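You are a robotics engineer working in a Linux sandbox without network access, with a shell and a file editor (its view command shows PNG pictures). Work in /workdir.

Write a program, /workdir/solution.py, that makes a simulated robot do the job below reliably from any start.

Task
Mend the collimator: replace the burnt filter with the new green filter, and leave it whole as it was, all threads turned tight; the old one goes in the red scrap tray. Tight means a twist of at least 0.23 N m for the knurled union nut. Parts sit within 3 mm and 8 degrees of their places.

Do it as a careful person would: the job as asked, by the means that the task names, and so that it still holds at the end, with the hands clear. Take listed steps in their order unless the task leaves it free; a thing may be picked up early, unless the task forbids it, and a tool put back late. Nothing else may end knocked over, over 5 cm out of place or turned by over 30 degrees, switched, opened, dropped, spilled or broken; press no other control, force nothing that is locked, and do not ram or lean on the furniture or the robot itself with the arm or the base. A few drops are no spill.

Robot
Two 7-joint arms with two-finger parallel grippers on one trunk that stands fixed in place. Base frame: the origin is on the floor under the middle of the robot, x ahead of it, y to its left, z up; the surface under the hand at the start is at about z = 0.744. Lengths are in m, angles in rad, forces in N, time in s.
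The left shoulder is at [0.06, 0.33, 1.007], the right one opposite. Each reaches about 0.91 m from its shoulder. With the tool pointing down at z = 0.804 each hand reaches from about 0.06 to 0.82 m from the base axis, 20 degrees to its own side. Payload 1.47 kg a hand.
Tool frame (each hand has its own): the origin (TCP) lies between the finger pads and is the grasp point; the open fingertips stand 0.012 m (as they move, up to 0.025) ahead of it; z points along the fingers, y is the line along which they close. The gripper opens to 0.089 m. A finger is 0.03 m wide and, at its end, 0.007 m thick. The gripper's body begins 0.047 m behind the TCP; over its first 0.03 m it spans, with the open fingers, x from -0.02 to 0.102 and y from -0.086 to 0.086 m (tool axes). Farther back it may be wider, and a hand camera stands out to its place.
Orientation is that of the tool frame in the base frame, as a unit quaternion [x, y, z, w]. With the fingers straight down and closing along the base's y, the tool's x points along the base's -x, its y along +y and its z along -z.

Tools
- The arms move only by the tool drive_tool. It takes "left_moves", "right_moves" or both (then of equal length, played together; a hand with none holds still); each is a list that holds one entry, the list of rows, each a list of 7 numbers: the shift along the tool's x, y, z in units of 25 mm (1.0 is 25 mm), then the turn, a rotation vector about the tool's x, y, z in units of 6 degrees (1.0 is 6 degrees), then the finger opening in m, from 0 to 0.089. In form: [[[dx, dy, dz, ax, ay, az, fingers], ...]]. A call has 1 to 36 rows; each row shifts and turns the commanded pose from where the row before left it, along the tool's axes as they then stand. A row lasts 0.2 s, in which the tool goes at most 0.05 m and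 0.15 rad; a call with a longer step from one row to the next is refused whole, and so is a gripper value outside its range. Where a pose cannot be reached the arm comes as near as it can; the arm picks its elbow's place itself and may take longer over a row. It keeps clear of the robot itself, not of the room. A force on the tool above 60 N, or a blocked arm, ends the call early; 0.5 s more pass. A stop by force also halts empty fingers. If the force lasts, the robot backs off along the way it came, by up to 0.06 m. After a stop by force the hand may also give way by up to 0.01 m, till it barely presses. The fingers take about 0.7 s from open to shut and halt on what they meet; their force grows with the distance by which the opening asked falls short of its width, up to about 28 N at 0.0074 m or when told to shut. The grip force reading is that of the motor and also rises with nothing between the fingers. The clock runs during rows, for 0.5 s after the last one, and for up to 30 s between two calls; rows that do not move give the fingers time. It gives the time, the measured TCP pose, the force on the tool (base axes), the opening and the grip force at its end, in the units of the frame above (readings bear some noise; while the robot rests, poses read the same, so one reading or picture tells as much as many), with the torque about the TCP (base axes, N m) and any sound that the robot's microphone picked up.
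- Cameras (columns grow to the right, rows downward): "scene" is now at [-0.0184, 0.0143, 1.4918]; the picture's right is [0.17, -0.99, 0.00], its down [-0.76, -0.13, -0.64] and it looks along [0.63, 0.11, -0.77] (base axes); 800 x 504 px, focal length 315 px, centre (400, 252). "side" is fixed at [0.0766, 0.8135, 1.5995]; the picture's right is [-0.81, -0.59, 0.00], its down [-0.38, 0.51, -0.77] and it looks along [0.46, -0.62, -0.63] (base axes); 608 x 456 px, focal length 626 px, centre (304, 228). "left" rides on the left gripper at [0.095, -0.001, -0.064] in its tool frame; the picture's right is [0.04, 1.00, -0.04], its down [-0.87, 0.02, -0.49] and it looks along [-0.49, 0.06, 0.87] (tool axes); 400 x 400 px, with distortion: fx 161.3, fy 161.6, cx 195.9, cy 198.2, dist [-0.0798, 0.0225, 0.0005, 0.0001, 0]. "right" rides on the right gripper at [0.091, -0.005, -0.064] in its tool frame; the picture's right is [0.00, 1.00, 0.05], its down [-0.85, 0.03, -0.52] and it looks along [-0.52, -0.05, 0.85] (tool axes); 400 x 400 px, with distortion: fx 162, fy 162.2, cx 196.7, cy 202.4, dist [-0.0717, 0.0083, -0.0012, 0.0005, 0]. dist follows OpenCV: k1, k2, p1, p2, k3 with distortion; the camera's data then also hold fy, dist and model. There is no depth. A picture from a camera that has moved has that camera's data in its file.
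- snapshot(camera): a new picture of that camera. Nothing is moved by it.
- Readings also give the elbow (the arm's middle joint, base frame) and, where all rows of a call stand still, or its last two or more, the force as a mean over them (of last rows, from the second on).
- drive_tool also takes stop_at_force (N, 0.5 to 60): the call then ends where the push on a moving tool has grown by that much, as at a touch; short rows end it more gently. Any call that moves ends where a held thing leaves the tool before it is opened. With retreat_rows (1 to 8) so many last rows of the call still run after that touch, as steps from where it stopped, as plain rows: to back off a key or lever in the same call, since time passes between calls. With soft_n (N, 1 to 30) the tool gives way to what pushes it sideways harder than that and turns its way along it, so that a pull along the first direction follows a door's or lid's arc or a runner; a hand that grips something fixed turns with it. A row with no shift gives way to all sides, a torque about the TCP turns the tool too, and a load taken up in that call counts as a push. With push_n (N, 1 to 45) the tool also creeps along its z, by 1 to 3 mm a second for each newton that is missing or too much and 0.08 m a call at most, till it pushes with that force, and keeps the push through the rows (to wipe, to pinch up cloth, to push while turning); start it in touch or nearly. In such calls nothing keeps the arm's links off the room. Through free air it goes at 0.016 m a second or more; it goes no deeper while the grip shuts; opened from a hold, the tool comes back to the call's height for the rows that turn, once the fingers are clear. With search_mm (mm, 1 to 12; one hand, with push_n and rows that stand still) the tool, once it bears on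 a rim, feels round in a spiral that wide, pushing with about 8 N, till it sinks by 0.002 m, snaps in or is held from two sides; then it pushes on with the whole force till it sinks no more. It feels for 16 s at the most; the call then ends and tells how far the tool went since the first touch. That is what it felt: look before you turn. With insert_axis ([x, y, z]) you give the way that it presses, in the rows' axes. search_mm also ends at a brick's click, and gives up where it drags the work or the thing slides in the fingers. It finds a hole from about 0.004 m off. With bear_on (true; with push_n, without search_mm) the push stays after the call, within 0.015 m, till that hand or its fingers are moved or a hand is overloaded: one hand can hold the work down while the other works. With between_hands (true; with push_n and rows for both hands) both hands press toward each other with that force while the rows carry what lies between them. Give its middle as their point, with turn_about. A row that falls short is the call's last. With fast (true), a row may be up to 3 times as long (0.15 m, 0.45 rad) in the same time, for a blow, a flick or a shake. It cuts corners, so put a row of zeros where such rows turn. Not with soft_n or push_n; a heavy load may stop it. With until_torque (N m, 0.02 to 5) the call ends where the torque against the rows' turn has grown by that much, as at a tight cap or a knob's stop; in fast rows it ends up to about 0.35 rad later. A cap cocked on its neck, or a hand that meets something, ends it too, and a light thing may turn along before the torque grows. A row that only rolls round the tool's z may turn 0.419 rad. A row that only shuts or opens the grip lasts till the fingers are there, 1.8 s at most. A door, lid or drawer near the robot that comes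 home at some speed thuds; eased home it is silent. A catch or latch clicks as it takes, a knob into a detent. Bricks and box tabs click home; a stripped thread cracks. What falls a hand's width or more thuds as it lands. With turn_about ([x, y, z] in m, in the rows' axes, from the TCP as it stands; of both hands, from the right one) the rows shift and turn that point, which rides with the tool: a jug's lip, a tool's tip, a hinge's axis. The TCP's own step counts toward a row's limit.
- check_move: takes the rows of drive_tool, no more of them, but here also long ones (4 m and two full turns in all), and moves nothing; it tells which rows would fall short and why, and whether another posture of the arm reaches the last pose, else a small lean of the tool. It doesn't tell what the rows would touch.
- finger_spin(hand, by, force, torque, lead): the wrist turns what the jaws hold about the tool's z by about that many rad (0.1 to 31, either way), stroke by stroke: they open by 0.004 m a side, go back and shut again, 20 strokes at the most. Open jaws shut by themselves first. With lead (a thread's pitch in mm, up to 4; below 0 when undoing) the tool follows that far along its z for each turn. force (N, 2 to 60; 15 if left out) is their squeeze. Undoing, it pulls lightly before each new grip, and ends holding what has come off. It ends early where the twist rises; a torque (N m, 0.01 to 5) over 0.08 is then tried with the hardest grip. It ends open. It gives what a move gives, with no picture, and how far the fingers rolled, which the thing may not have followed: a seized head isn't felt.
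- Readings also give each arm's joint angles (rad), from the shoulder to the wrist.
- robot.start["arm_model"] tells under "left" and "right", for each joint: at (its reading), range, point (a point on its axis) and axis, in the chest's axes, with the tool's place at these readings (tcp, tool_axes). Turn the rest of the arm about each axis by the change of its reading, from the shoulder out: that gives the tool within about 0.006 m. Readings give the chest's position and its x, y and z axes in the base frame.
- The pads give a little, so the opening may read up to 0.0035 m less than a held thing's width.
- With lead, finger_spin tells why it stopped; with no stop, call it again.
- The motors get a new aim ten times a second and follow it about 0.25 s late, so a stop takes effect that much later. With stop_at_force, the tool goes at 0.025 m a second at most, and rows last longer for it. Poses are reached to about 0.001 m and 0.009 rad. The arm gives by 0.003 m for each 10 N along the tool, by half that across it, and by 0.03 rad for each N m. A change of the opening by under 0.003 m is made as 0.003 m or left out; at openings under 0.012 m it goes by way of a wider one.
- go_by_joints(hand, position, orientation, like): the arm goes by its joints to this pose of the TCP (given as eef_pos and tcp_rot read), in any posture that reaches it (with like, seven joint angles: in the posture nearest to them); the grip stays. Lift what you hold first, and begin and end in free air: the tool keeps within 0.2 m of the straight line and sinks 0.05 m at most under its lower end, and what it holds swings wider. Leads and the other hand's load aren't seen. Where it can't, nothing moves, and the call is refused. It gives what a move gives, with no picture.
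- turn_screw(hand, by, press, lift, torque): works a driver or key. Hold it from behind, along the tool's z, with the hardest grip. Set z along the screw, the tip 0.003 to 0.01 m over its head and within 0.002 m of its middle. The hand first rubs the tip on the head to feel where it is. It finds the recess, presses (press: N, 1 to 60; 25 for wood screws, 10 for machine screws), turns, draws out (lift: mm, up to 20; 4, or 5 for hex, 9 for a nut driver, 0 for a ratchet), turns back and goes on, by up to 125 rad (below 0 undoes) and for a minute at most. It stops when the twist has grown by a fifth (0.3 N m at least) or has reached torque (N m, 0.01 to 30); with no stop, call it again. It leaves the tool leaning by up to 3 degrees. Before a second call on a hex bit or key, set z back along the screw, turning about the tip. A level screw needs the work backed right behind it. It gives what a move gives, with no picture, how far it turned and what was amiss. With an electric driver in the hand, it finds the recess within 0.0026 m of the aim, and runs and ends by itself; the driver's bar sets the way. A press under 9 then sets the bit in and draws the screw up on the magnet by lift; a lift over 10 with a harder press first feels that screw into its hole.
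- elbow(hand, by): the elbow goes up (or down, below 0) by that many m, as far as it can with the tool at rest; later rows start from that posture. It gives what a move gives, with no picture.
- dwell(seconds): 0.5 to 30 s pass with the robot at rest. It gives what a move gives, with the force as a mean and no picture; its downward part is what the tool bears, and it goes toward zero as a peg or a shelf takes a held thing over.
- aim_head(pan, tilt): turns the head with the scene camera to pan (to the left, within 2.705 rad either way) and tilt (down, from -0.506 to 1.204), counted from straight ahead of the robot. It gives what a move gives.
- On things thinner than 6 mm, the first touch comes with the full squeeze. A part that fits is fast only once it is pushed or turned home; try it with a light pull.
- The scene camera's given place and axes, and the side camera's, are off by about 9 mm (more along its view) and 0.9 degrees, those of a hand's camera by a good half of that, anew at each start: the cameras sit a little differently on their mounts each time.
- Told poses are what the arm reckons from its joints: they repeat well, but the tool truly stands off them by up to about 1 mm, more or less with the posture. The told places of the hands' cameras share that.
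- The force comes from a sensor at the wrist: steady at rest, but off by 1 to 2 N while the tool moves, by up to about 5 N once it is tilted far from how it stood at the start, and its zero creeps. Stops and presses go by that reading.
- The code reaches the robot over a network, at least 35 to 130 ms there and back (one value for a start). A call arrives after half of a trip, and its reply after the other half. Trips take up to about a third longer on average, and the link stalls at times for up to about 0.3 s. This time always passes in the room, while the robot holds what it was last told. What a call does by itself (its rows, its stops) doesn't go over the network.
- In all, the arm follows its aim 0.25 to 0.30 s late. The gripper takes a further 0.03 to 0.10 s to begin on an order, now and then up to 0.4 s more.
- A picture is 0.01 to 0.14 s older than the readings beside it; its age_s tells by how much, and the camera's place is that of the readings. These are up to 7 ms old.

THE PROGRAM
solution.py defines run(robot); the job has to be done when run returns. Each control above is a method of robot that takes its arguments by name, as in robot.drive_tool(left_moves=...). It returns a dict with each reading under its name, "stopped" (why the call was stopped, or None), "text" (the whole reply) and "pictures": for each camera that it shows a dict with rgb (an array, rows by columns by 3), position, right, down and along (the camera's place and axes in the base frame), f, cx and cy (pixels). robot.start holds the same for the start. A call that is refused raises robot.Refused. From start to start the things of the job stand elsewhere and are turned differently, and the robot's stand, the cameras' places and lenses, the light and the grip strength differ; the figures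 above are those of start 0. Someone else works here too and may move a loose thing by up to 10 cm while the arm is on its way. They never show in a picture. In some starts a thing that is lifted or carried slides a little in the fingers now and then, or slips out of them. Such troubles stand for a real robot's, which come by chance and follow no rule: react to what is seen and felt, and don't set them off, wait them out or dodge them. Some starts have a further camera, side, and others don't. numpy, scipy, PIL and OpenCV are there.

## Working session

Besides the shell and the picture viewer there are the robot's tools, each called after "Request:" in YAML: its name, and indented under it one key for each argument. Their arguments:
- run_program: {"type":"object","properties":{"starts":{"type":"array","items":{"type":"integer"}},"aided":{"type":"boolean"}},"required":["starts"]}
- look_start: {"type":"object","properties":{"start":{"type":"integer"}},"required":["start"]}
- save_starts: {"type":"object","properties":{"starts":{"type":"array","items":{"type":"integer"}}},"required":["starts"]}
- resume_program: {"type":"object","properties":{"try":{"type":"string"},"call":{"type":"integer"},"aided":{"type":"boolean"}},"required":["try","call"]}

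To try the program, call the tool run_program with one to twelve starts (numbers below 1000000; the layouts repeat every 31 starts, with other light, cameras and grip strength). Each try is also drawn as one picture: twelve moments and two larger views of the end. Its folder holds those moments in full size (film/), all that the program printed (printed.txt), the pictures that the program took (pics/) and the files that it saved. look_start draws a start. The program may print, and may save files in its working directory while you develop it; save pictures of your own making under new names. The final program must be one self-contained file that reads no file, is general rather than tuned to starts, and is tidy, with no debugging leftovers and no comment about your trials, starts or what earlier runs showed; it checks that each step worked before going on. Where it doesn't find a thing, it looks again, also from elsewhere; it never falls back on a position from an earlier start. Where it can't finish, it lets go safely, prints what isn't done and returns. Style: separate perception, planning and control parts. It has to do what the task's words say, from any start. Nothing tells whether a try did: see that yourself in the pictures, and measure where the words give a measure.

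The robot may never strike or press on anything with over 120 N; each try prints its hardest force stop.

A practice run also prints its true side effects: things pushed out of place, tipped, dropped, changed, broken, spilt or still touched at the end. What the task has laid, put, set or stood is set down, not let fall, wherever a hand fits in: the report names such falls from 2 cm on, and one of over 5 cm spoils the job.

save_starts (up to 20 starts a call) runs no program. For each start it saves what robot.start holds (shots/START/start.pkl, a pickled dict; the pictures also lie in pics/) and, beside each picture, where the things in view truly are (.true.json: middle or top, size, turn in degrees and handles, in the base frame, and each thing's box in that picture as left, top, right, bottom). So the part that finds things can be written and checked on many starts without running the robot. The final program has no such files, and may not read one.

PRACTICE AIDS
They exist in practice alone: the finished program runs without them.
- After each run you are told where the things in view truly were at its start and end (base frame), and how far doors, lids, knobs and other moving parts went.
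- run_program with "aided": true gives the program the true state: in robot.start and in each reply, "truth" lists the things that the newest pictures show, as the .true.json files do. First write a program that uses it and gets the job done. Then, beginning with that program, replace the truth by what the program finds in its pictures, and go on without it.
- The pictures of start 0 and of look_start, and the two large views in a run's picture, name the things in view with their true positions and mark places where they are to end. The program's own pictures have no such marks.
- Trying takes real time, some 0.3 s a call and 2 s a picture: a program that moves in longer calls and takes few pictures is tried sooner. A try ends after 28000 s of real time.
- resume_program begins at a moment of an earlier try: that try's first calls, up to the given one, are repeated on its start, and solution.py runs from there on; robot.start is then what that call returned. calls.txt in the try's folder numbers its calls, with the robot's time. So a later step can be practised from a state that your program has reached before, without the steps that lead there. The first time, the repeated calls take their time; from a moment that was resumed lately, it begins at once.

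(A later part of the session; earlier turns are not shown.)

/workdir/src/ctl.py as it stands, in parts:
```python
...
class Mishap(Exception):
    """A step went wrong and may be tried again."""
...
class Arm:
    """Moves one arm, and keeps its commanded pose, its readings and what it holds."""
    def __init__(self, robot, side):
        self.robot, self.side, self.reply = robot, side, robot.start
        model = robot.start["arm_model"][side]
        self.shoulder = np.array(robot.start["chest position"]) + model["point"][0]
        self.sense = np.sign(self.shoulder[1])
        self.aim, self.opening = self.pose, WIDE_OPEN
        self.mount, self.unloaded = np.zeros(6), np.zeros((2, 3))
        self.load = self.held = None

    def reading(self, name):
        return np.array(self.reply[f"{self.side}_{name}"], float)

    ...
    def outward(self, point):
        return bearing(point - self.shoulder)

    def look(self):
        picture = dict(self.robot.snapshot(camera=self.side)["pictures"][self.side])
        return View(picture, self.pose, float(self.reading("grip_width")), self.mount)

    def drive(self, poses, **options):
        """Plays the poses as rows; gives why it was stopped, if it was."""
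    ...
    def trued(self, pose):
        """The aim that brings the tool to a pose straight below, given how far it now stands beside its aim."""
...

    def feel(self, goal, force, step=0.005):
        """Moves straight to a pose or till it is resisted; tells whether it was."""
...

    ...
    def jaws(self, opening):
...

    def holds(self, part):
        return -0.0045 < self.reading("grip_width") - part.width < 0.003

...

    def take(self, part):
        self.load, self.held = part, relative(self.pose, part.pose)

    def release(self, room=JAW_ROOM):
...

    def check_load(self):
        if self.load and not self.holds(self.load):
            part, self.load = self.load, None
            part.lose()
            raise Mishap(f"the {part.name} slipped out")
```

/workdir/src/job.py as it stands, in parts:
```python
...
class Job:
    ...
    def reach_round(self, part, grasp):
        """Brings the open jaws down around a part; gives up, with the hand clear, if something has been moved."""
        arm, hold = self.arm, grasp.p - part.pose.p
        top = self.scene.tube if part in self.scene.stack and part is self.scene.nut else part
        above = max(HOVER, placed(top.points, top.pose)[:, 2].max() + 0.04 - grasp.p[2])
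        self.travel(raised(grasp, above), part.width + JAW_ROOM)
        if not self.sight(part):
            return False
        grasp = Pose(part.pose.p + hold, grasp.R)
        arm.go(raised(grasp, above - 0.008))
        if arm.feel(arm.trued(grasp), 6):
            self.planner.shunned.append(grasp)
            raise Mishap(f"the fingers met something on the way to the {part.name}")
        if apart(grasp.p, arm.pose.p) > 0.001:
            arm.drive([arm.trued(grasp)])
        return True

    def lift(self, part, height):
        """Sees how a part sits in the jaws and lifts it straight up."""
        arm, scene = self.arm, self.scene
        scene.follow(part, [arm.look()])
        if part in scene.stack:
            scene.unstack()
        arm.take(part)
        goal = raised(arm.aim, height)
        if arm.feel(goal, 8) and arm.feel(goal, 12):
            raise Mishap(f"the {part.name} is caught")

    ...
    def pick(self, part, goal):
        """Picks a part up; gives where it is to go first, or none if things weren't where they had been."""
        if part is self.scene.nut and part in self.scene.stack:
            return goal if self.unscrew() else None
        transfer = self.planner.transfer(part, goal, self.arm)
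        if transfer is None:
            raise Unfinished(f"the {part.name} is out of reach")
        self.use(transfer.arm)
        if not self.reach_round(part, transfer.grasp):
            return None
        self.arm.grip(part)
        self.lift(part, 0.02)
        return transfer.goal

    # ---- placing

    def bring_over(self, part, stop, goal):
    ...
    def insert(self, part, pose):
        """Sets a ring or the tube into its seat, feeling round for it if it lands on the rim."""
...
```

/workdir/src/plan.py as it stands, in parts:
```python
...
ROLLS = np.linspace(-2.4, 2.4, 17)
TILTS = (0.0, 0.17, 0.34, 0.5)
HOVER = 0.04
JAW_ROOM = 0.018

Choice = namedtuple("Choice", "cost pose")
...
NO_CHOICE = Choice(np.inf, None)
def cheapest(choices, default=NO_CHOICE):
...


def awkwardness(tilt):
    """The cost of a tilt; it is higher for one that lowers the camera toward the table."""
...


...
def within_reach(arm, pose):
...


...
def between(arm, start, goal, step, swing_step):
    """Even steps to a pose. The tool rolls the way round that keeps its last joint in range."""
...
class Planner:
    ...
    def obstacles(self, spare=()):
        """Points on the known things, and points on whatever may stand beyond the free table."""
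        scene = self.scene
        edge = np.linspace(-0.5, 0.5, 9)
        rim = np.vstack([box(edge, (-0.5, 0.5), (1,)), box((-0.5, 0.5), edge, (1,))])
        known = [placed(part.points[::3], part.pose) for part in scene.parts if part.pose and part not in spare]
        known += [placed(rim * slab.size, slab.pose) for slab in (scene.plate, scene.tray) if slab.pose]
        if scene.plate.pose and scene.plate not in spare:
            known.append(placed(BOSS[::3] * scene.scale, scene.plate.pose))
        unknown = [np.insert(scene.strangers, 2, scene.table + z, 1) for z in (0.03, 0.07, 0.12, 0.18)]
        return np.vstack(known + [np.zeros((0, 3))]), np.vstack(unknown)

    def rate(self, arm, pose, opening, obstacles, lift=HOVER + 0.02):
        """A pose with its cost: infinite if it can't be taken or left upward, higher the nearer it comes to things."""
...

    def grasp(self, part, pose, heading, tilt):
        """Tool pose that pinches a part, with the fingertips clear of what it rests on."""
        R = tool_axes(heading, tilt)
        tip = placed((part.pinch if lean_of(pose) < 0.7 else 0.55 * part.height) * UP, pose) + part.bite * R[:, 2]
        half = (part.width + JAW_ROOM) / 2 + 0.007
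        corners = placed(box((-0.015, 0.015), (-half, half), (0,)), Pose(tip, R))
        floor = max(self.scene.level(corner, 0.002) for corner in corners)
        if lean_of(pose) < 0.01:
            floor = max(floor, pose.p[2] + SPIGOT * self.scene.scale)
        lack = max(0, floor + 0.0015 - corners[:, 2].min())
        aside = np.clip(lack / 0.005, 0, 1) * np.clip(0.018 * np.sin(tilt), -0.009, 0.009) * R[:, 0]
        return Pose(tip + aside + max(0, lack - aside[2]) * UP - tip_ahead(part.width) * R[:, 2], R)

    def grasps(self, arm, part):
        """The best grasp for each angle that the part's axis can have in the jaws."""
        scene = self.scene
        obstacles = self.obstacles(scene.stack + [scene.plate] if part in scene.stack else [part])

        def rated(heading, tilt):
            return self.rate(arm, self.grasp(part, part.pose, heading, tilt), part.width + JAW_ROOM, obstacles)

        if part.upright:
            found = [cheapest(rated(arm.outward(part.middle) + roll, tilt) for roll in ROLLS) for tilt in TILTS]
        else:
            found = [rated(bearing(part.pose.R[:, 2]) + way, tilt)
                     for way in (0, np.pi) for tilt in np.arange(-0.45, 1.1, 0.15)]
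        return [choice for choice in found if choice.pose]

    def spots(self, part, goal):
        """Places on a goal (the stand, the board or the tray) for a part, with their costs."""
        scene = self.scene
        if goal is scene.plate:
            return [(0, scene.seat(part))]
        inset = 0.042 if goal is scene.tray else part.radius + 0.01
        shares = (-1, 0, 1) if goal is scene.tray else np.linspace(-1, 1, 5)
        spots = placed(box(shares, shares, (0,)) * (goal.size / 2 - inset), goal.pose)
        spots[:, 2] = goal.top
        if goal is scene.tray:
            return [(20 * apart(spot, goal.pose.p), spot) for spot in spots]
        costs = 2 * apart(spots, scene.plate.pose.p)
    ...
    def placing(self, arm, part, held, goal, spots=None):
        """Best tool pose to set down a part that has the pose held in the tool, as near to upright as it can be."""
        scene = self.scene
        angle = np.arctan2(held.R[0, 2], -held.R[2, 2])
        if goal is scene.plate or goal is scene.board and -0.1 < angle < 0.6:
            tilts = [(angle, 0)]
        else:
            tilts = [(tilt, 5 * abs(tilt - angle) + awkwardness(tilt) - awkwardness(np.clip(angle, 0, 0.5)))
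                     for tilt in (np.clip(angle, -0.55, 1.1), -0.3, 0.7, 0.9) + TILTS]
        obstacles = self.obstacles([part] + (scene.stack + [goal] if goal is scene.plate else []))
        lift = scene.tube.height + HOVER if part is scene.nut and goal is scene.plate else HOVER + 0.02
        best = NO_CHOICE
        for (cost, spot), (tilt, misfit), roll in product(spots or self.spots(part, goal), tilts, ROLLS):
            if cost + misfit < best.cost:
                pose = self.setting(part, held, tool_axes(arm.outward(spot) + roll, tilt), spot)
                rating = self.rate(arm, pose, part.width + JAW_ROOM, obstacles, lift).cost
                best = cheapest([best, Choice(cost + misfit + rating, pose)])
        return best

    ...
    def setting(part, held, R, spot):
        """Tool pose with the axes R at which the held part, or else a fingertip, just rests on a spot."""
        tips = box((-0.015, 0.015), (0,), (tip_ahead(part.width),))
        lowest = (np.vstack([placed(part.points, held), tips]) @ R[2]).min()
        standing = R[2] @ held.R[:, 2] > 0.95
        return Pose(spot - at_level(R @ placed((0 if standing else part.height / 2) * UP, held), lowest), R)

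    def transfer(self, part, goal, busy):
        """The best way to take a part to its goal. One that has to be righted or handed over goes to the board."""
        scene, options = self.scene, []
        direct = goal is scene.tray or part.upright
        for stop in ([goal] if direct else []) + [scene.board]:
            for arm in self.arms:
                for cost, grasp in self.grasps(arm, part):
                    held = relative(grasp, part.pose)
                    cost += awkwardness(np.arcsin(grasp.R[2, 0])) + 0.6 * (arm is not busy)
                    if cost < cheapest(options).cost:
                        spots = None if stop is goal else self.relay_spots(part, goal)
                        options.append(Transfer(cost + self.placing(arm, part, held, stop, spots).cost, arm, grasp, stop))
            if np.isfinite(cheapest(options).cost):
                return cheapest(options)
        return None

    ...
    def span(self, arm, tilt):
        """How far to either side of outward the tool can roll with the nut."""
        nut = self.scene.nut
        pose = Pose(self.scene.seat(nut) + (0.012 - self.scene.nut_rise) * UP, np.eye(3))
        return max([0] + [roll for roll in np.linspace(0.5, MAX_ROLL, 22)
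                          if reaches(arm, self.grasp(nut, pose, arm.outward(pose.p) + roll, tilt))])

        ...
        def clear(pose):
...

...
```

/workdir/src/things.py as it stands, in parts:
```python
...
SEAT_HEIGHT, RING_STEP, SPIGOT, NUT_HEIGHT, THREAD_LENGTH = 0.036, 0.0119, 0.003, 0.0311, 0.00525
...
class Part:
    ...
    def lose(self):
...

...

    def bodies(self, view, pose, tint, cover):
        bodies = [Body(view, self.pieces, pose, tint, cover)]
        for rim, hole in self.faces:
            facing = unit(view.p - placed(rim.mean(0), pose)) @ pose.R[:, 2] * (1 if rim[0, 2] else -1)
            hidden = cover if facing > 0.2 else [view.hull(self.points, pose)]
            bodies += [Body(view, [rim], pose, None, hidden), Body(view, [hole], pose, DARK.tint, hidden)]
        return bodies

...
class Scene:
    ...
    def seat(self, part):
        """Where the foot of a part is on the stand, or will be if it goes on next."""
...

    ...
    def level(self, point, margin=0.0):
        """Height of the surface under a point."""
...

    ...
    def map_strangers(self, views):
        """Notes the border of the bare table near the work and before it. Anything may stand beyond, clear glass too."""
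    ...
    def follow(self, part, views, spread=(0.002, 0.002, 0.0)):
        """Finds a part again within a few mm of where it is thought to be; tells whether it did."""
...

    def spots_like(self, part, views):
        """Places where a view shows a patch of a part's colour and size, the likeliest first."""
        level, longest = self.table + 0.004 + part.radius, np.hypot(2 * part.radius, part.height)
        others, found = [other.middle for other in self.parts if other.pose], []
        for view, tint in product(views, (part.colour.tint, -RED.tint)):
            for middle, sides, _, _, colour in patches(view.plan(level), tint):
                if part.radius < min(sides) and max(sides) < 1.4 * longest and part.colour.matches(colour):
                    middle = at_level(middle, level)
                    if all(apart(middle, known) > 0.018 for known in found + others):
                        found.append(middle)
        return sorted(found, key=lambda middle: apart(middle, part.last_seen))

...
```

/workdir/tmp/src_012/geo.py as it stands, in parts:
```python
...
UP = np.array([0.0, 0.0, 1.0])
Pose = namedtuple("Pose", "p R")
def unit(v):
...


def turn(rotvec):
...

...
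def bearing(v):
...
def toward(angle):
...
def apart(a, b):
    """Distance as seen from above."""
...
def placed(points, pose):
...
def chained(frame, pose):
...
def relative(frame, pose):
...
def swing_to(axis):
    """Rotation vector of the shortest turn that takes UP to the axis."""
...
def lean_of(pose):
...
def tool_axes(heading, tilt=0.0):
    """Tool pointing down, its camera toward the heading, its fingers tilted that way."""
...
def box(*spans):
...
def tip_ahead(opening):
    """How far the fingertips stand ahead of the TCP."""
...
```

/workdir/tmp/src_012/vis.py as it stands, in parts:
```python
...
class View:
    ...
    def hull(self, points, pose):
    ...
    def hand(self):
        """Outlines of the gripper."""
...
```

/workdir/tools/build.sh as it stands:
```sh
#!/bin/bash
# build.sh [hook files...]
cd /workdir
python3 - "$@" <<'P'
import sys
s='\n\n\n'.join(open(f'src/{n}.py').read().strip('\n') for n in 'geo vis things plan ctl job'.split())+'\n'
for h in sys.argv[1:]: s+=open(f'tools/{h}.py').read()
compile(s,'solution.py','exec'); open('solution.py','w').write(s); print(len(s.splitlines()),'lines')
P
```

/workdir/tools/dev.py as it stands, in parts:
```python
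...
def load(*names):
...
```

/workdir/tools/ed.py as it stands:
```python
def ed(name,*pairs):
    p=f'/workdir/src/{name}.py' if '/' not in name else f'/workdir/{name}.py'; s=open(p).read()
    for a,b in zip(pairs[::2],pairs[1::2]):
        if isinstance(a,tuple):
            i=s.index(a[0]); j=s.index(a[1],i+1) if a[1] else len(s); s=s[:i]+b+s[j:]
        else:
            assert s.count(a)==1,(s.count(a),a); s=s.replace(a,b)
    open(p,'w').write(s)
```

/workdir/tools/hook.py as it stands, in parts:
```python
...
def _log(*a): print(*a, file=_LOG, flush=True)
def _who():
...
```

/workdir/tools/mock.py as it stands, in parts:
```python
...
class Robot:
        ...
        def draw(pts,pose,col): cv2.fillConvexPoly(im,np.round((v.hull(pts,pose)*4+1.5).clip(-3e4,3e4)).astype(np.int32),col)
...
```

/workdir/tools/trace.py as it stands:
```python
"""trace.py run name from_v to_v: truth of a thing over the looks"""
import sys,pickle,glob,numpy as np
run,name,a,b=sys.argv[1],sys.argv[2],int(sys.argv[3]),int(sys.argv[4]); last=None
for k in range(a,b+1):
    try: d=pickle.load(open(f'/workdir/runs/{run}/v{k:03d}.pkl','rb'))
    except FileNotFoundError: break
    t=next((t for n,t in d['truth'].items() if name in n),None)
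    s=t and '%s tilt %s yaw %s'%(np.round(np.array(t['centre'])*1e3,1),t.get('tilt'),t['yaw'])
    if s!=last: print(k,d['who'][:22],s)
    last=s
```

```bash
cd /workdir/tools && cat > /tmp/e4.py <<'P'
from ed import ed
ed('things',
'''    def bodies(self, view, pose, tint, cover):''','''    def gap(self, held):
        """How far apart the jaws are that have the part in this pose between them, by its sides or by its ends."""
        return self.height if abs(held.R[1, 2]) > 0.75 else self.width

    def bodies(self, view, pose, tint, cover):''')
ed('plan',
'''        known += [placed(rim * slab.size, slab.pose) for slab''','''        known += [placed(rim * slab.size - 0.003 * UP, slab.pose) for slab''',
('    def grasp(self','    def spots'),
'''    def grasp(self, part, pose, heading, tilt):
        """Tool pose that pinches a part, with the fingertips clear of what it rests on."""
        R = tool_axes(heading, tilt)
        gap = part.gap(relative(Pose(pose.p, R), pose))
        tip = part.pinch_point(pose) + part.bite * R[:, 2]
        half = (gap + JAW_ROOM) / 2 + 0.007
        corners = placed(box((-0.015, 0.015), (-half, half), (0,)), Pose(tip, R))
        floors = np.array([self.scene.level(corner, 0.002) for corner in corners])
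        if lean_of(pose) < 0.01:
            floors = np.maximum(floors, pose.p[2] + SPIGOT * self.scene.scale)
        lack = max(0, floors.max() + 0.0015 - corners[:, 2].min())
        aside = np.clip(lack / 0.005, 0, 1) * np.clip(0.018 * np.sin(tilt), -0.009, 0.009) * R[:, 0]
        return Pose(tip + aside + max(0, lack - aside[2]) * UP - tip_ahead(gap) * R[:, 2], R)

    def grasps(self, arm, part):
        """The best grasp for each angle that the part's axis can have in the jaws."""
        scene, along = self.scene, bearing(part.pose.R[:, 2])
        obstacles = self.obstacles(scene.stack + [scene.plate] if part in scene.stack else [part])

        def rated(heading, tilt, extra=0.0):
            pose = self.grasp(part, part.pose, heading, tilt)
            gap = part.gap(relative(pose, part.pose))
            bite = tip_ahead(gap) - (part.pinch_point(part.pose) - pose.p) @ pose.R[:, 2]
            if lean_of(part.pose) < 0.7:
                bite += 0.003
            choice = self.rate(arm, pose, gap + JAW_ROOM, obstacles) if bite > 0 else NO_CHOICE
            return Choice(choice.cost + extra + 600 * max(0, 0.005 - bite), choice.pose)

        if abs(part.pose.R[2, 2]) > 0.9999:
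            found = [cheapest(rated(arm.outward(part.middle) + roll, tilt) for roll in ROLLS)
                     for tilt in (TILTS if part.upright else RIGHTING_TILTS)]
        else:
            found = [cheapest(rated(along + way + skew, tilt, 4 * abs(skew)) for skew in (0, -0.3, 0.3))
                     for way, tilt in product((0, np.pi), RIGHTING_TILTS)]
        if abs(part.pose.R[2, 2]) < 0.35:
            found += [rated(along + way, tilt, 6) for way, tilt in product((-np.pi / 2, np.pi / 2), TILTS)]
        return [choice for choice in found if choice.pose]

''',
'TILTS = (0.0, 0.17, 0.34, 0.5)\n','TILTS = (0.0, 0.17, 0.34, 0.5)\nRIGHTING_TILTS = np.arange(-0.45, 1.1, 0.15)\n',
'''        if goal is scene.plate or goal is scene.board and -0.1 < angle < 0.6:
''','''        if part.gap(held) != part.width:
            tilts = [(tilt, awkwardness(tilt)) for tilt in TILTS]
        elif goal is scene.plate or goal is scene.board and -0.1 < angle < 0.6:
''',
'rating = self.rate(arm, pose, part.width + JAW_ROOM','rating = self.rate(arm, pose, part.gap(held) + JAW_ROOM',
'(tip_ahead(part.width),))','(tip_ahead(part.gap(held)),))',
'''                    held = relative(grasp, part.pose)
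''','''                    held = part.squeezed(relative(grasp, part.pose))
''',
'Pose(self.scene.seat(nut) + (0.012','Pose(self.scene.seat(nut) + (0.012')
ed('things',
'''    def gap(self, held):''','''    def pinch_point(self, pose):
        return placed((self.pinch if lean_of(pose) < 0.7 else 0.55 * self.height) * UP, pose)

    def squeezed(self, held):
        """The pose in the tool that the part takes when the jaws shut on it and square it up."""
        axis, middle = held.R[:, 2], placed(self.height / 2 * UP, held) * [1, 0, 1]
        squared = unit(axis * ([1, 0, 1] if self.gap(held) == self.width else [0, 1, 0]))
        return Pose(middle - self.height / 2 * squared, turn(swing_to(squared)))

    def gap(self, held):''')
ed('ctl',
'''        self.load = self.held = None
''','''        self.load = self.held = self.gap = None
''',
('    def holds','    def take'),
'''    def holds(self):
        return -0.0045 < self.reading("grip_width") - self.gap < 0.003

    def grip(self, part):
        self.gap = part.gap(relative(self.pose, part.pose))
        self.jaws(0.0)
        if not self.holds():
            self.drive([self.aim] * 2)
        if not self.holds():
            raise Mishap(f"the jaws missed the {part.name}")

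''',
'not self.holds(self.load)','not self.holds()')
ed('job',
'part.width + JAW_ROOM)\n        if not self.sight','part.gap(relative(grasp, part.pose)) + JAW_ROOM)\n        if not self.sight',
'''        scene.follow(part, [arm.look()])
        if part in scene.stack:''','''        part.pose = chained(arm.pose, part.squeezed(relative(arm.pose, part.pose)))
        scene.follow(part, [arm.look()])
        if part in scene.stack:''',
'''        if arm.feel(arm.trued(grasp), 6):
            self.planner.shunned.append(grasp)
''','''        if arm.feel(arm.trued(grasp), 6):
''',
'''        if not self.reach_round(part, transfer.grasp):
            return None
        self.arm.grip(part)
''','''        try:
            if not self.reach_round(part, transfer.grasp):
                return None
            self.arm.grip(part)
        except Mishap:
            self.planner.shunned.append(transfer.grasp)
            raise
''')
P
PYTHONPATH=. python3 /tmp/e4.py
python3 - <<'P'
import sys; sys.path.insert(0,'/workdir/tools')
from ed import ed
ed('tools/mock',
"L=(placed(np.outer(np.linspace(.003,p.height,30),UP),p.pose)-P.p)@P.R\n","L=(placed(np.outer(np.linspace(.003,p.height,30),UP),p.pose)-P.p)@P.R\n",
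"tip_ahead(p.width)-.001","tip_ahead(p.gap(relative(P,p.pose)))",
"rel=relative(P,p.pose); s.held[h]=(p,Pose(rel.p*[1,0,1],rel.R))","s.held[h]=(p,p.squeezed(relative(P,p.pose)))",
"s.held[h][0].width if","s.held[h][0].gap(s.held[h][1]) if",
"        for pc,f in F: draw","            elif p is W.nut and (v.p-p.pose.p)@p.pose.R[:,2]<0: draw(p.faces[1][0],p.pose,(170,170,170)); draw(p.faces[1][1],p.pose,(60,60,60))\n        for pc,f in F: draw")
P
cd .. && tools/build.sh hook && python3 tools/mock.py 3:drop,tube 5:drop,disc 6:drop,burnt 7:move,nut,150 | uniq -c; grep -E '^(>|  S|!)' tmp/mock/log.txt | grep -v track | tail -12 | cut -c1-130
```

```text
1635 lines
      1   MOCK drop collimator tube [0.6 0.1 0.8] [-0.7 -0.7 -0.2]
      1 Trying again: the collimator tube slipped out.
      1 3:drop,tube OK clock 412 cpu 9 l.17 l.17 l.17 l.17 l.17 l.17 l.17 l.17 l.17 r.17 r.34 r.50 r-.5 r.17 l.17 l.17 l.17 l.17 l.17 l.17 l.17 l.17 
      1   MOCK drop pinhole disc [0.7 0.  0.8] [ 0.4 -0.9  0. ]
      1 Trying again: the pinhole disc slipped out.
      1 5:drop,disc OK clock 477 cpu 12 r.17 r.17 r.17 r.17 r.17 r.17 r.17 r.17 r.50 r0 l.90 l.34 l.90 l.34 l.34 l.34 l.34 l.34 l.34 l.34 l.34 l.34 l.34 l.34 l.34 l.34 l.34 l.34 l.34 l.34 
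      1   MOCK drop burnt filter [ 0.6 -0.   0.8] [0.7 0.7 0. ]
      1 Trying again: the burnt filter slipped out.
      1 6:drop,burnt OK clock 396 cpu 11 l0 l0 l0 l0 l0 l0 l0 l.17 l.17 r.34 l0 l0 l0 l0 l0 l0 l0 
      1   MOCK move union nut
      1 Stopped: too much has gone wrong. Not done: fit the green filter; put the collimator together and tighten its nut.
      1 7:move,nut,150 FAIL clock 567 cpu 52 l0 l0 l0 l0 l0 l0 l0 r0 
> search collimator tube
  S inspect collimator tube True share 1.00 moved None err [0.  0.  0.5] lean 0/0
> pick green filter / service stand
  S follow green filter True share 1.00 moved [-0.  0.  0.] err [-0.  -0.   0.2] lean 0/0
  S follow pinhole disc True share 0.99 moved [-0.  0.  0.] err [-0.1 -0.   0.2] lean 0/0
  S follow collimator tube False share 0.40 moved [0. 0. 0.] err [0.  0.  0.5] lean 0/0
> search collimator tube
  S inspect collimator tube True share 1.00 moved None err [0.  0.1 0.5] lean 0/0
> pick green filter / service stand
  S follow green filter True share 1.00 moved [0. 0. 0.] err [-0.  -0.   0.2] lean 0/0
  S follow pinhole disc True share 1.00 moved [ 0. -0.  0.] err [-0.1 -0.1  0.2] lean 0/0
  S follow collimator tube False share 0.41 moved [0. 0. 0.] err [0.  0.1 0.5] lean 0/0
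```

```bash
cd /workdir/tools && cat > /tmp/e5.py <<'P'
from ed import ed
ed('things',
('        limit = np.inf if behind','    def tint'),
'''        def in_front(point):
            far = behind.middle if at is None else at
            return np.linalg.norm(point - view.p) < np.linalg.norm(far - view.p) or \\
                apart(point, view.p) < apart(far, view.p) - 0.01 and abs(point[2] - far[2]) < 0.015

        return view.hand() + [view.hull(piece, part.pose) for part in self.parts
                              if part.pose and part is not behind and (behind is None or in_front(part.middle))
                              for piece in part.pieces[-1 if part in self.stack and self.nut in self.stack else 0:]]

''',
'def check_loose(self, view, spare=None):','def check_loose(self, view, spare=()):',
'if part is not spare and','if part not in spare and')
ed('job',
'''        self.first_views = {}
''','''        self.first_views = {}
        self.just_found = []
''',
'''                        return self.scene.map_strangers(views)''','''                        self.just_found.append(part)
                        return self.scene.map_strangers(views)''',
'''        if not scene.follow(part, [view]):
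            part.lose()
        return scene.check_loose(view, spare=part)''','''        if not scene.follow(part, [view]) and self.just_found.count(part) < 2:
            part.lose()
        return scene.check_loose(view, spare=self.just_found + [part])''',
'''        arm.take(part)
        goal = raised''','''        arm.take(part)
        self.just_found.clear()
        goal = raised''')
P
PYTHONPATH=. python3 /tmp/e5.py
cat > drops.py <<'P'


# ---- dev: staged drops to practise recovery
_rng = None; _go0 = Arm.go; _done = []
def _go(self, *corners):
    global _rng
    if _rng is None: _rng = np.random.default_rng(int(abs(self.robot.start['pictures']['left']['f']) * 1000))
    if self.load and 'bring_over' in _who() and self.load.upright and len(_done) < 4 and _done.count(self.load.name) < 1 and _rng.random() < {'union nut': .7, 'collimator tube': .55}.get(self.load.name, .45):
        poses, start = [], self.aim
        for c in corners: poses += between(self, start, c, .025, .14); start = c
        poses = [within_reach(self, p) for p in poses[:1 + int(len(poses) * _rng.uniform(.1, .9))]]; last = poses[-1]; part = self.load
        poses += [Pose(last.p + k * .008 * UP, turn(k * _rng.uniform(0, .14) * toward(_rng.uniform(0, 6.3))) @ last.R) for k in (1,)]
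        self.drive(poses); self.check_load(); _done.append(part.name); _log('STAGED drop', part.name, part.middle * 1e3)
        self.release(0.006); part.lose(); self.opening = 0.0
        raise Mishap('staged ' + part.name)
    return _go0(self, *corners)
Arm.go = _go
P
cd .. && tools/build.sh hook && python3 tools/mock.py 7:move,nut,150 2:drop,nut | uniq -c; grep -E '^(>|  S|!)' tmp/mock/log.txt | grep -v track | sed -n 8,34p | cut -c1-130
```

```text
1642 lines
      1   MOCK move union nut
      1 7:move,nut,150 OK clock 379 cpu 13 l0 l0 l0 l0 l0 l0 l0 r0 l0 l0 l.34 l0 l0 l0 l0 l0 
      1   MOCK drop union nut [0.6 0.2 0.8] [-0. -0. -1.]
      1 Trying again: the union nut slipped out.
      1 2:drop,nut OK clock 452 cpu 20 l.17 l.17 l.17 l.17 l.17 l.17 l.17 l.17 l0 l.34 l0 l0 l.17 l1.10 l1.10 l.17 l.17 l.17 l.17 l.17 l.17 l.17 l.17 
  S inspect green filter True share 1.00 moved None err [-0.   0.  -0.1] lean 0/0
> pick union nut / service board
> undo 
  S follow union nut True share 0.81 moved [ 1.  -0.3  0. ] err [ 0.9 -0.3  0.7] lean 0/0
> deliver union nut / service board / service board
! deliver: Mishap('the union nut slipped out')
> back_off 
> take_stock 
  S follow collimator tube True share 0.99 moved [ 0.1 -0.1 -1.2] err [-0.  -0.   0.2] lean 0/0
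  S follow green filter True share 1.00 moved [-0.1 -0.1  0. ] err [-0.1 -0.1 -0.1] lean 0/0
> search union nut
  S inspect union nut True share 0.91 moved None err [-0.1 -0.   0.2] lean 180/180
> pick collimator tube / service board
  S follow collimator tube True share 0.75 moved [-0.  -0.3  0. ] err [ 0.1 -0.4  1.4] lean 0/0
> deliver collimator tube / service board / service board
  S follow collimator tube True share 0.98 moved [-0.3  0.3  0. ] err [-0.1 -0.   0.3] lean 0/0
> pick pinhole disc / service board
  S follow pinhole disc True share 0.91 moved [0.1 0.  0. ] err [0.5 0.  0.8] lean 0/0
> deliver pinhole disc / service board / service board
  S follow pinhole disc True share 1.00 moved [0.5 0.4 0. ] err [ 0.1  0.1 -0.1] lean 0/0
> pick burnt filter / scrap tray
  S follow burnt filter True share 0.96 moved [0.2 0.1 0. ] err [ 0.2 -0.   0.5] lean 0/0
> deliver burnt filter / scrap tray / scrap tray
  S follow burnt filter True share 1.00 moved [-0.3  0.   0. ] err [-0.  -0.   0.2] lean 0/0
> pick green filter / service stand
  S follow green filter True share 1.00 moved [-0.   0.1  0. ] err [-0.2  0.  -0.1] lean 0/0
  S follow pinhole disc True share 1.00 moved [-0.2  0.   0. ] err [-0.2  0.1 -0.1] lean 0/0
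```

```bash
cd /workdir && tools/build.sh hook drops && python3 tools/mock.py 13 14 | uniq -c | cut -c1-100
```

```text
1659 lines
      1   MOCK roll limit right 3.127197360996243 2.9
      1   MOCK roll limit right 3.127197360996243 3.1
      1 Trying again: staged union nut.
      1 Stopped: the union nut isn't to be found. Not done: put the burnt filter in the tray; fit th
      1 13 FAIL clock 274 cpu 26 r.17 r.17 r.17 r.17 r.17 r.17 r.23 r.23 
      1 Trying again: staged union nut.
      1 Stopped: the pinhole disc is out of reach. Not done: put the burnt filter in the tray; fit t
      1 14 FAIL clock 249 cpu 20 r0 r0 r0 r0 r.02 r.02 l.17 
```

Request:
run_program:
  starts: [13,14,15,16,17,18,19,20]
  aided: true

```text
start 13: the program ran to its end; ended at 1516 s after 992 calls; force stops 0; side effects: tube nut was dropped, not set down; picture: runs/013_start13/film.png
truly, at the start (base frame, m): collimator service stand middle [0.678, -0.041, 0.768], turned -53.0 degrees; green filter middle [0.676, 0.121, 0.764], turned -58.0 degrees; brass collimator tube middle [0.678, -0.041, 0.835], turned -53.0 degrees; knurled union nut middle [0.678, -0.041, 0.801], turned -53.0 degrees; red scrap tray top [0.584, -0.158, 0.753], turned 81.0 degrees; long-stemmed green ball middle [0.467, -0.313, 0.804], turned -80.0 degrees; lint-free cloth middle [0.631, -0.549, 0.86], its own corners [[0.721, -0.619, 0.86], [0.702, -0.463, 0.861], [0.545, -0.48, 0.862], [0.564, -0.636, 0.86]], 100% lying open; red scrap tray middle [0.584, -0.158, 0.762], turned -99.0 degrees; crystallising dish middle [0.46, -0.11, 0.765], turned -132.0 degrees; sponge middle [0.824, -0.565, 0.875]; service board middle [0.642, 0.138, 0.753], turned -92.0 degrees
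truly, at the end (base frame, m): 
Trying again: staged union nut.
Trying again: the right arm doesn't get to its pose.
Trying again: the right arm doesn't get to its pose.
Trying again: the right arm doesn't get to its pose.
Trying again: the right arm doesn't get to its pose.
Trying again: staged collimator tube.
Trying again: staged pinhole disc.
Trying again: staged burnt filter.
Trying again: the right arm doesn't get to its pose.
Stopped: too much has gone wrong. Not done: put the collimator together and tighten its nut.

start 14: the program ran to its end; ended at 380 s after 199 calls; force stops 0; side effects: none; picture: runs/013_start14/film.png
truly, at the start (base frame, m): collimator service stand middle [0.674, -0.05, 0.757], turned -107.0 degrees; green filter middle [0.604, 0.177, 0.752], turned 42.0 degrees; brass collimator tube middle [0.674, -0.05, 0.832], turned -107.0 degrees; knurled union nut middle [0.674, -0.05, 0.793], turned -107.0 degrees; red scrap tray top [0.636, -0.2, 0.74], turned 86.0 degrees; crystallising dish middle [0.519, -0.06, 0.75], turned -79.0 degrees; lab bottle middle [0.592, 0.344, 0.807], turned 77.0 degrees; service board middle [0.658, 0.135, 0.74], turned -103.0 degrees; red scrap tray middle [0.636, -0.2, 0.749], turned -94.0 degrees
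truly, at the end (base frame, m): collimator service stand middle [0.674, -0.05, 0.757], turned -107.0 degrees; green filter middle [0.604, 0.177, 0.752], turned 42.0 degrees; blue pinhole disc middle [0.675, -0.05, 0.795], turned -106.0 degrees; brass collimator tube middle [0.675, -0.049, 0.832], turned -104.0 degrees; knurled union nut middle [0.199, -0.048, 0.07], turned 38.0 degrees; burnt filter middle [0.674, -0.049, 0.782], turned -107.0 degrees; red scrap tray top [0.636, -0.2, 0.74], turned 86.0 degrees; lab bottle middle [0.592, 0.344, 0.807], turned 77.0 degrees; lint-free cloth middle [0.653, -0.592, 0.847], its own corners [[0.741, -0.664, 0.847], [0.725, -0.508, 0.848], [0.569, -0.522, 0.849], [0.585, -0.678, 0.847]], 100% lying open
Trying again: staged union nut.
Stopped: the union nut isn't to be found. Not done: put the burnt filter in the tray; fit the green filter; put the collimator together and tighten its nut.

start 15: the program ran to its end; ended at 358 s after 207 calls; force stops 0; side effects: none; picture: runs/013_start15/film.png
truly, at the start (base frame, m): collimator service stand middle [0.707, -0.052, 0.763], turned -111.0 degrees; green filter middle [0.497, 0.157, 0.755], turned -137.0 degrees; brass collimator tube middle [0.707, -0.052, 0.83], turned -111.0 degrees; knurled union nut middle [0.707, -0.052, 0.795], turned -111.0 degrees; red scrap tray top [0.635, -0.246, 0.749], turned 91.0 degrees; service board middle [0.591, 0.123, 0.749], turned -88.0 degrees; crystallising dish middle [0.439, -0.139, 0.76], turned -151.0 degrees; red scrap tray middle [0.635, -0.246, 0.76], turned -89.0 degrees
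truly, at the end (base frame, m): collimator service stand middle [0.706, -0.053, 0.763], turned -111.0 degrees; green filter middle [0.497, 0.157, 0.755], turned -137.0 degrees; blue pinhole disc middle [0.706, -0.053, 0.797], turned -111.0 degrees; brass collimator tube middle [0.706, -0.054, 0.83], turned -111.0 degrees; knurled union nut middle [0.639, -0.001, 0.766], turned 177.0 degrees; burnt filter middle [0.706, -0.053, 0.786], turned -111.0 degrees; red scrap tray top [0.635, -0.246, 0.749], turned 91.0 degrees; lint-free cloth middle [0.668, -0.588, 0.856], its own corners [[0.765, -0.649, 0.856], [0.729, -0.496, 0.857], [0.576, -0.529, 0.858], [0.612, -0.682, 0.856]], 100% lying open; crystallising dish middle [0.439, -0.139, 0.76], turned -151.0 degrees
Trying again: staged union nut.
Stopped: the union nut isn't to be found. Not done: put the burnt filter in the tray; fit the green filter; put the collimator together and tighten its nut.

start 16: the program ran to its end; ended at 44 s after 24 calls; force stops 0; side effects: none; picture: runs/013_start16/film.png
truly, at the start (base frame, m): collimator service stand middle [0.63, 0.076, 0.75], turned -87.0 degrees; green filter middle [0.577, 0.164, 0.74], turned -72.0 degrees; brass collimator tube middle [0.63, 0.076, 0.819], turned -87.0 degrees; knurled union nut middle [0.63, 0.076, 0.784], turned -87.0 degrees; red scrap tray top [0.641, -0.067, 0.735], turned 100.0 degrees; lab beaker middle [0.416, 0.413, 0.778], turned 30.0 degrees; crystallising dish middle [0.488, 0.042, 0.746], turned -95.0 degrees; service board middle [0.635, 0.255, 0.735], turned -84.0 degrees; red scrap tray middle [0.641, -0.067, 0.745], turned -80.0 degrees
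truly, at the end (base frame, m): collimator service stand middle [0.63, 0.076, 0.75], turned -87.0 degrees; green filter middle [0.577, 0.164, 0.74], turned -72.0 degrees; brass collimator tube middle [0.63, 0.076, 0.819], turned -87.0 degrees; knurled union nut middle [0.63, 0.076, 0.784], turned -87.0 degrees; red scrap tray top [0.641, -0.067, 0.735], turned 100.0 degrees; lab beaker middle [0.416, 0.413, 0.778], turned 30.0 degrees
Stopped: the service stand isn't to be seen. Not done: put the burnt filter in the tray; fit the green filter; put the collimator together and tighten its nut.

start 17: the program ran to its end; ended at 2164 s after 1367 calls; force stops 12, the hardest at 127 N; side effects: cloth on the floor; cloth was pushed out of place; tube barrel was dropped, not set down; picture: runs/013_start17/film.png
truly, at the start (base frame, m): collimator service stand middle [0.701, 0.075, 0.761], turned -62.0 degrees; green filter middle [0.718, 0.195, 0.757], turned -22.0 degrees; brass collimator tube middle [0.701, 0.075, 0.826], turned -62.0 degrees; knurled union nut middle [0.701, 0.075, 0.792], turned -62.0 degrees; red scrap tray top [0.719, -0.102, 0.746], turned 96.0 degrees; long-stemmed green ball middle [0.545, -0.069, 0.796], turned -61.0 degrees; crystallising dish middle [0.54, 0.038, 0.757], turned -99.0 degrees; red scrap tray middle [0.719, -0.102, 0.756], turned -84.0 degrees; service board middle [0.678, 0.252, 0.746], turned -87.0 degrees
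truly, at the end (base frame, m): 
side); the commanded pose is now the measured one.
Trying again: the right arm was stopped: stopped in row 4 (right hand): the force on the tool passed its limit at 127 N (the readings are from after the stop); the commanded pose is now the measured one.
Trying again: the right arm was stopped: stopped in row 2 (right hand): the arm was blocked (hand on something outside); the commanded pose is now the measured one.
Trying again: the right arm was stopped: stopped in row 2 (right hand): the arm was blocked (hand on something outside); the commanded pose is now the measured one.
Trying again: the right arm was stopped: stopped in row 2 (right hand): the arm was blocked (hand on something outside); the commanded pose is now the measured one.
Trying again: the right arm was stopped: stopped in row 2 (right hand): the arm was blocked (hand on something outside); the commanded pose is now the measured one.
Trying again: the right arm was stopped: stopped in row 2 (right hand): the arm was blocked (hand on something outside); the commanded pose is now the measured one.
Trying again: the right arm was stopped: stopped in row 2 (right hand): the arm was blocked (hand on something outside); the commanded pose is now the measured one.
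Trying again: the right arm was stopped: stopped in row 12 (right hand): the force on the tool passed its limit at 60 N (the readings are from after the stop); the commanded pose is now the measured one.
Trying again: the right arm was stopped: stopped in row 10 (right hand): the force on the tool passed its limit at 60 N (the readings are from after the stop); the commanded pose is now the measured one.
Trying again: the right arm was stopped: stopped in row 2 (right hand): the arm was blocked (hand on something outside); the commanded pose is now the measured one.
Trying again: the right arm was stopped: stopped in row 2 (right hand): the force on the tool passed its limit at 62 N (the readings are from after the stop); the commanded pose is now the measured one.
Trying again: the right arm was stopped: stopped in row 2 (right hand): the arm was blocked (hand on something outside); the commanded pose is now the measured one.
Trying again: the right arm was stopped: stopped in row 2 (right hand): the arm was blocked (hand on something outside); the commanded pose is now the measured one.
Stopped: too much has gone wrong. Not done: put the burnt filter in the tray; fit the green filter; put the collimator together and tighten its nut.

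start 18: the program ran to its end; ended at 351 s after 189 calls; force stops 0; side effects: none; picture: runs/013_start18/film.png
truly, at the start (base frame, m): collimator service stand middle [0.709, 0.058, 0.753], turned -59.0 degrees; green filter middle [0.555, 0.195, 0.75], turned -176.0 degrees; brass collimator tube middle [0.709, 0.058, 0.821], turned -59.0 degrees; knurled union nut middle [0.709, 0.058, 0.786], turned -59.0 degrees; red scrap tray top [0.643, -0.163, 0.738], turned 52.0 degrees; crystallising dish middle [0.525, 0.028, 0.749], turned -112.0 degrees; service board middle [0.63, 0.223, 0.738], turned -86.0 degrees; red scrap tray middle [0.643, -0.163, 0.748], turned -128.0 degrees
truly, at the end (base frame, m): collimator service stand middle [0.71, 0.058, 0.753], turned -54.0 degrees; green filter middle [0.555, 0.195, 0.75], turned -176.0 degrees; blue pinhole disc middle [0.71, 0.058, 0.788], turned -54.0 degrees; brass collimator tube middle [0.71, 0.058, 0.821], turned -54.0 degrees; knurled union nut middle [0.643, 0.135, 0.76], turned 13.0 degrees; burnt filter middle [0.71, 0.058, 0.776], turned -54.0 degrees; red scrap tray top [0.643, -0.163, 0.738], turned 52.0 degrees
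Trying again: staged union nut.
Stopped: the union nut isn't to be found. Not done: put the burnt filter in the tray; fit the green filter; put the collimator together and tighten its nut.

start 19: the program ran to its end; ended at 637 s after 438 calls; force stops 0; side effects: none; picture: runs/013_start19/film.png
truly, at the start (base frame, m): collimator service stand middle [0.724, 0.068, 0.754], turned -92.0 degrees; green filter middle [0.521, 0.166, 0.75], turned -109.0 degrees; brass collimator tube middle [0.724, 0.068, 0.822], turned -92.0 degrees; knurled union nut middle [0.724, 0.068, 0.787], turned -92.0 degrees; red scrap tray top [0.584, -0.126, 0.738], turned 106.0 degrees; red scrap tray middle [0.584, -0.126, 0.748], turned -74.0 degrees; crystallising dish middle [0.474, 0.036, 0.749], turned -86.0 degrees; service board middle [0.569, 0.229, 0.738], turned -83.0 degrees; reagent jar middle [0.436, -0.363, 0.789], turned 49.0 degrees
truly, at the end (base frame, m): collimator service stand middle [0.725, 0.068, 0.754], turned -92.0 degrees; green filter middle [0.724, 0.068, 0.777], turned 180.0 degrees; blue pinhole disc middle [0.724, 0.068, 0.788], turned -108.0 degrees; brass collimator tube middle [0.724, 0.068, 0.822], turned 130.0 degrees; knurled union nut middle [0.625, 0.194, 0.764], turned 94.0 degrees; burnt filter middle [0.586, -0.125, 0.746], turned 5.0 degrees; red scrap tray top [0.584, -0.126, 0.738], turned 106.0 degrees; service board middle [0.569, 0.229, 0.738], turned -83.0 degrees; crystallising dish middle [0.474, 0.036, 0.749], turned -86.0 degrees; reagent jar middle [0.436, -0.363, 0.789], turned 49.0 degrees; collimator leaflet middle [0.916, 0.047, 0.867], turned -92.0 degrees; red scrap tray middle [0.584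, -0.126, 0.748], turned -74.0 degrees; lint-free cloth middle [0.654, -0.475, 0.845], its own corners [[0.749, -0.539, 0.845], [0.719, -0.385, 0.846], [0.564, -0.412, 0.847], [0.594, -0.567, 0.846]], 100% lying open
Trying again: staged union nut.
Trying again: staged collimator tube.
Trying again: staged burnt filter.
Trying again: the collimator tube slipped out.
Trying again: the left arm doesn't get to its pose.
Trying again: the left arm doesn't get to its pose.
Trying again: the left arm doesn't get to its pose.
Trying again: the left arm doesn't get to its pose.
Trying again: the left arm doesn't get to its pose.
Trying again: the left arm doesn't get to its pose.
Trying again: the left arm doesn't get to its pose.
Trying again: the left arm doesn't get to its pose.
Trying again: the left arm doesn't get to its pose.
Trying again: the left arm doesn't get to its pose.
Trying again: the left arm doesn't get to its pose.
Trying again: the left arm doesn't get to its pose.
Trying again: the left arm doesn't get to its pose.
Trying again: the left arm doesn't get to its pose.
Trying again: the left arm doesn't get to its pose.
Trying again: the left arm doesn't get to its pose.
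Trying again: the left arm doesn't get to its pose.
Trying again: the left arm doesn't get to its pose.
Trying again: the left arm doesn't get to its pose.
Trying again: the left arm doesn't get to its pose.
Trying again: the left arm doesn't get to its pose.
Trying again: the left arm doesn't get to its pose.
Trying again: the left arm doesn't get to its pose.
Trying again: the left arm doesn't get to its pose.
Trying again: the left arm doesn't get to its pose.
Trying again: the left arm doesn't get to its pose.
Trying again: the left arm doesn't get to its pose.
Trying again: the left arm doesn't get to its pose.
Stopped: too much has gone wrong. Not done: put the collimator together and tighten its nut.

start 20: the program ran to its end; ended at 1353 s after 907 calls; force stops 0; side effects: none; picture: runs/013_start20/film.png
truly, at the start (base frame, m): collimator service stand middle [0.608, -0.139, 0.771], turned -75.0 degrees; green filter middle [0.536, 0.0, 0.766], turned 59.0 degrees; brass collimator tube middle [0.608, -0.139, 0.846], turned -75.0 degrees; knurled union nut middle [0.608, -0.139, 0.807], turned -75.0 degrees; red scrap tray top [0.588, -0.33, 0.754], turned 87.0 degrees; crystallising dish middle [0.442, -0.19, 0.764], turned -148.0 degrees; service board middle [0.551, 0.043, 0.754], turned -60.0 degrees; red scrap tray middle [0.588, -0.33, 0.765], turned -93.0 degrees
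truly, at the end (base frame, m): collimator service stand middle [0.608, -0.139, 0.771], turned -75.0 degrees; green filter middle [0.608, -0.138, 0.796], turned 76.0 degrees; blue pinhole disc middle [0.609, -0.138, 0.809], turned -121.0 degrees; brass collimator tube middle [0.633, -0.002, 0.764], turned 82.0 degrees; knurled union nut middle [0.567, -0.187, 0.794], turned 11.0 degrees; burnt filter middle [0.587, -0.32, 0.768], turned 90.0 degrees; red scrap tray top [0.588, -0.33, 0.754], turned 87.0 degrees; crystallising dish middle [0.442, -0.19, 0.764], turned -148.0 degrees; red scrap tray middle [0.588, -0.33, 0.765], turned -93.0 degrees; lint-free cloth middle [0.628, -0.647, 0.86], its own corners [[0.721, -0.714, 0.86], [0.695, -0.559, 0.861], [0.54, -0.582, 0.862], [0.566, -0.737, 0.861]], 100% lying open
Trying again: staged union nut.
Trying again: staged collimator tube.
Trying again: staged burnt filter.
Trying again: the pinhole disc slipped out.
Trying again: the collimator tube slipped out.
Trying again: the collimator tube slipped out.
Trying again: the collimator tube slipped out.
Trying again: the collimator tube slipped out.
Stopped: too much has gone wrong. Not done: put the collimator together and tighten its nut.
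```

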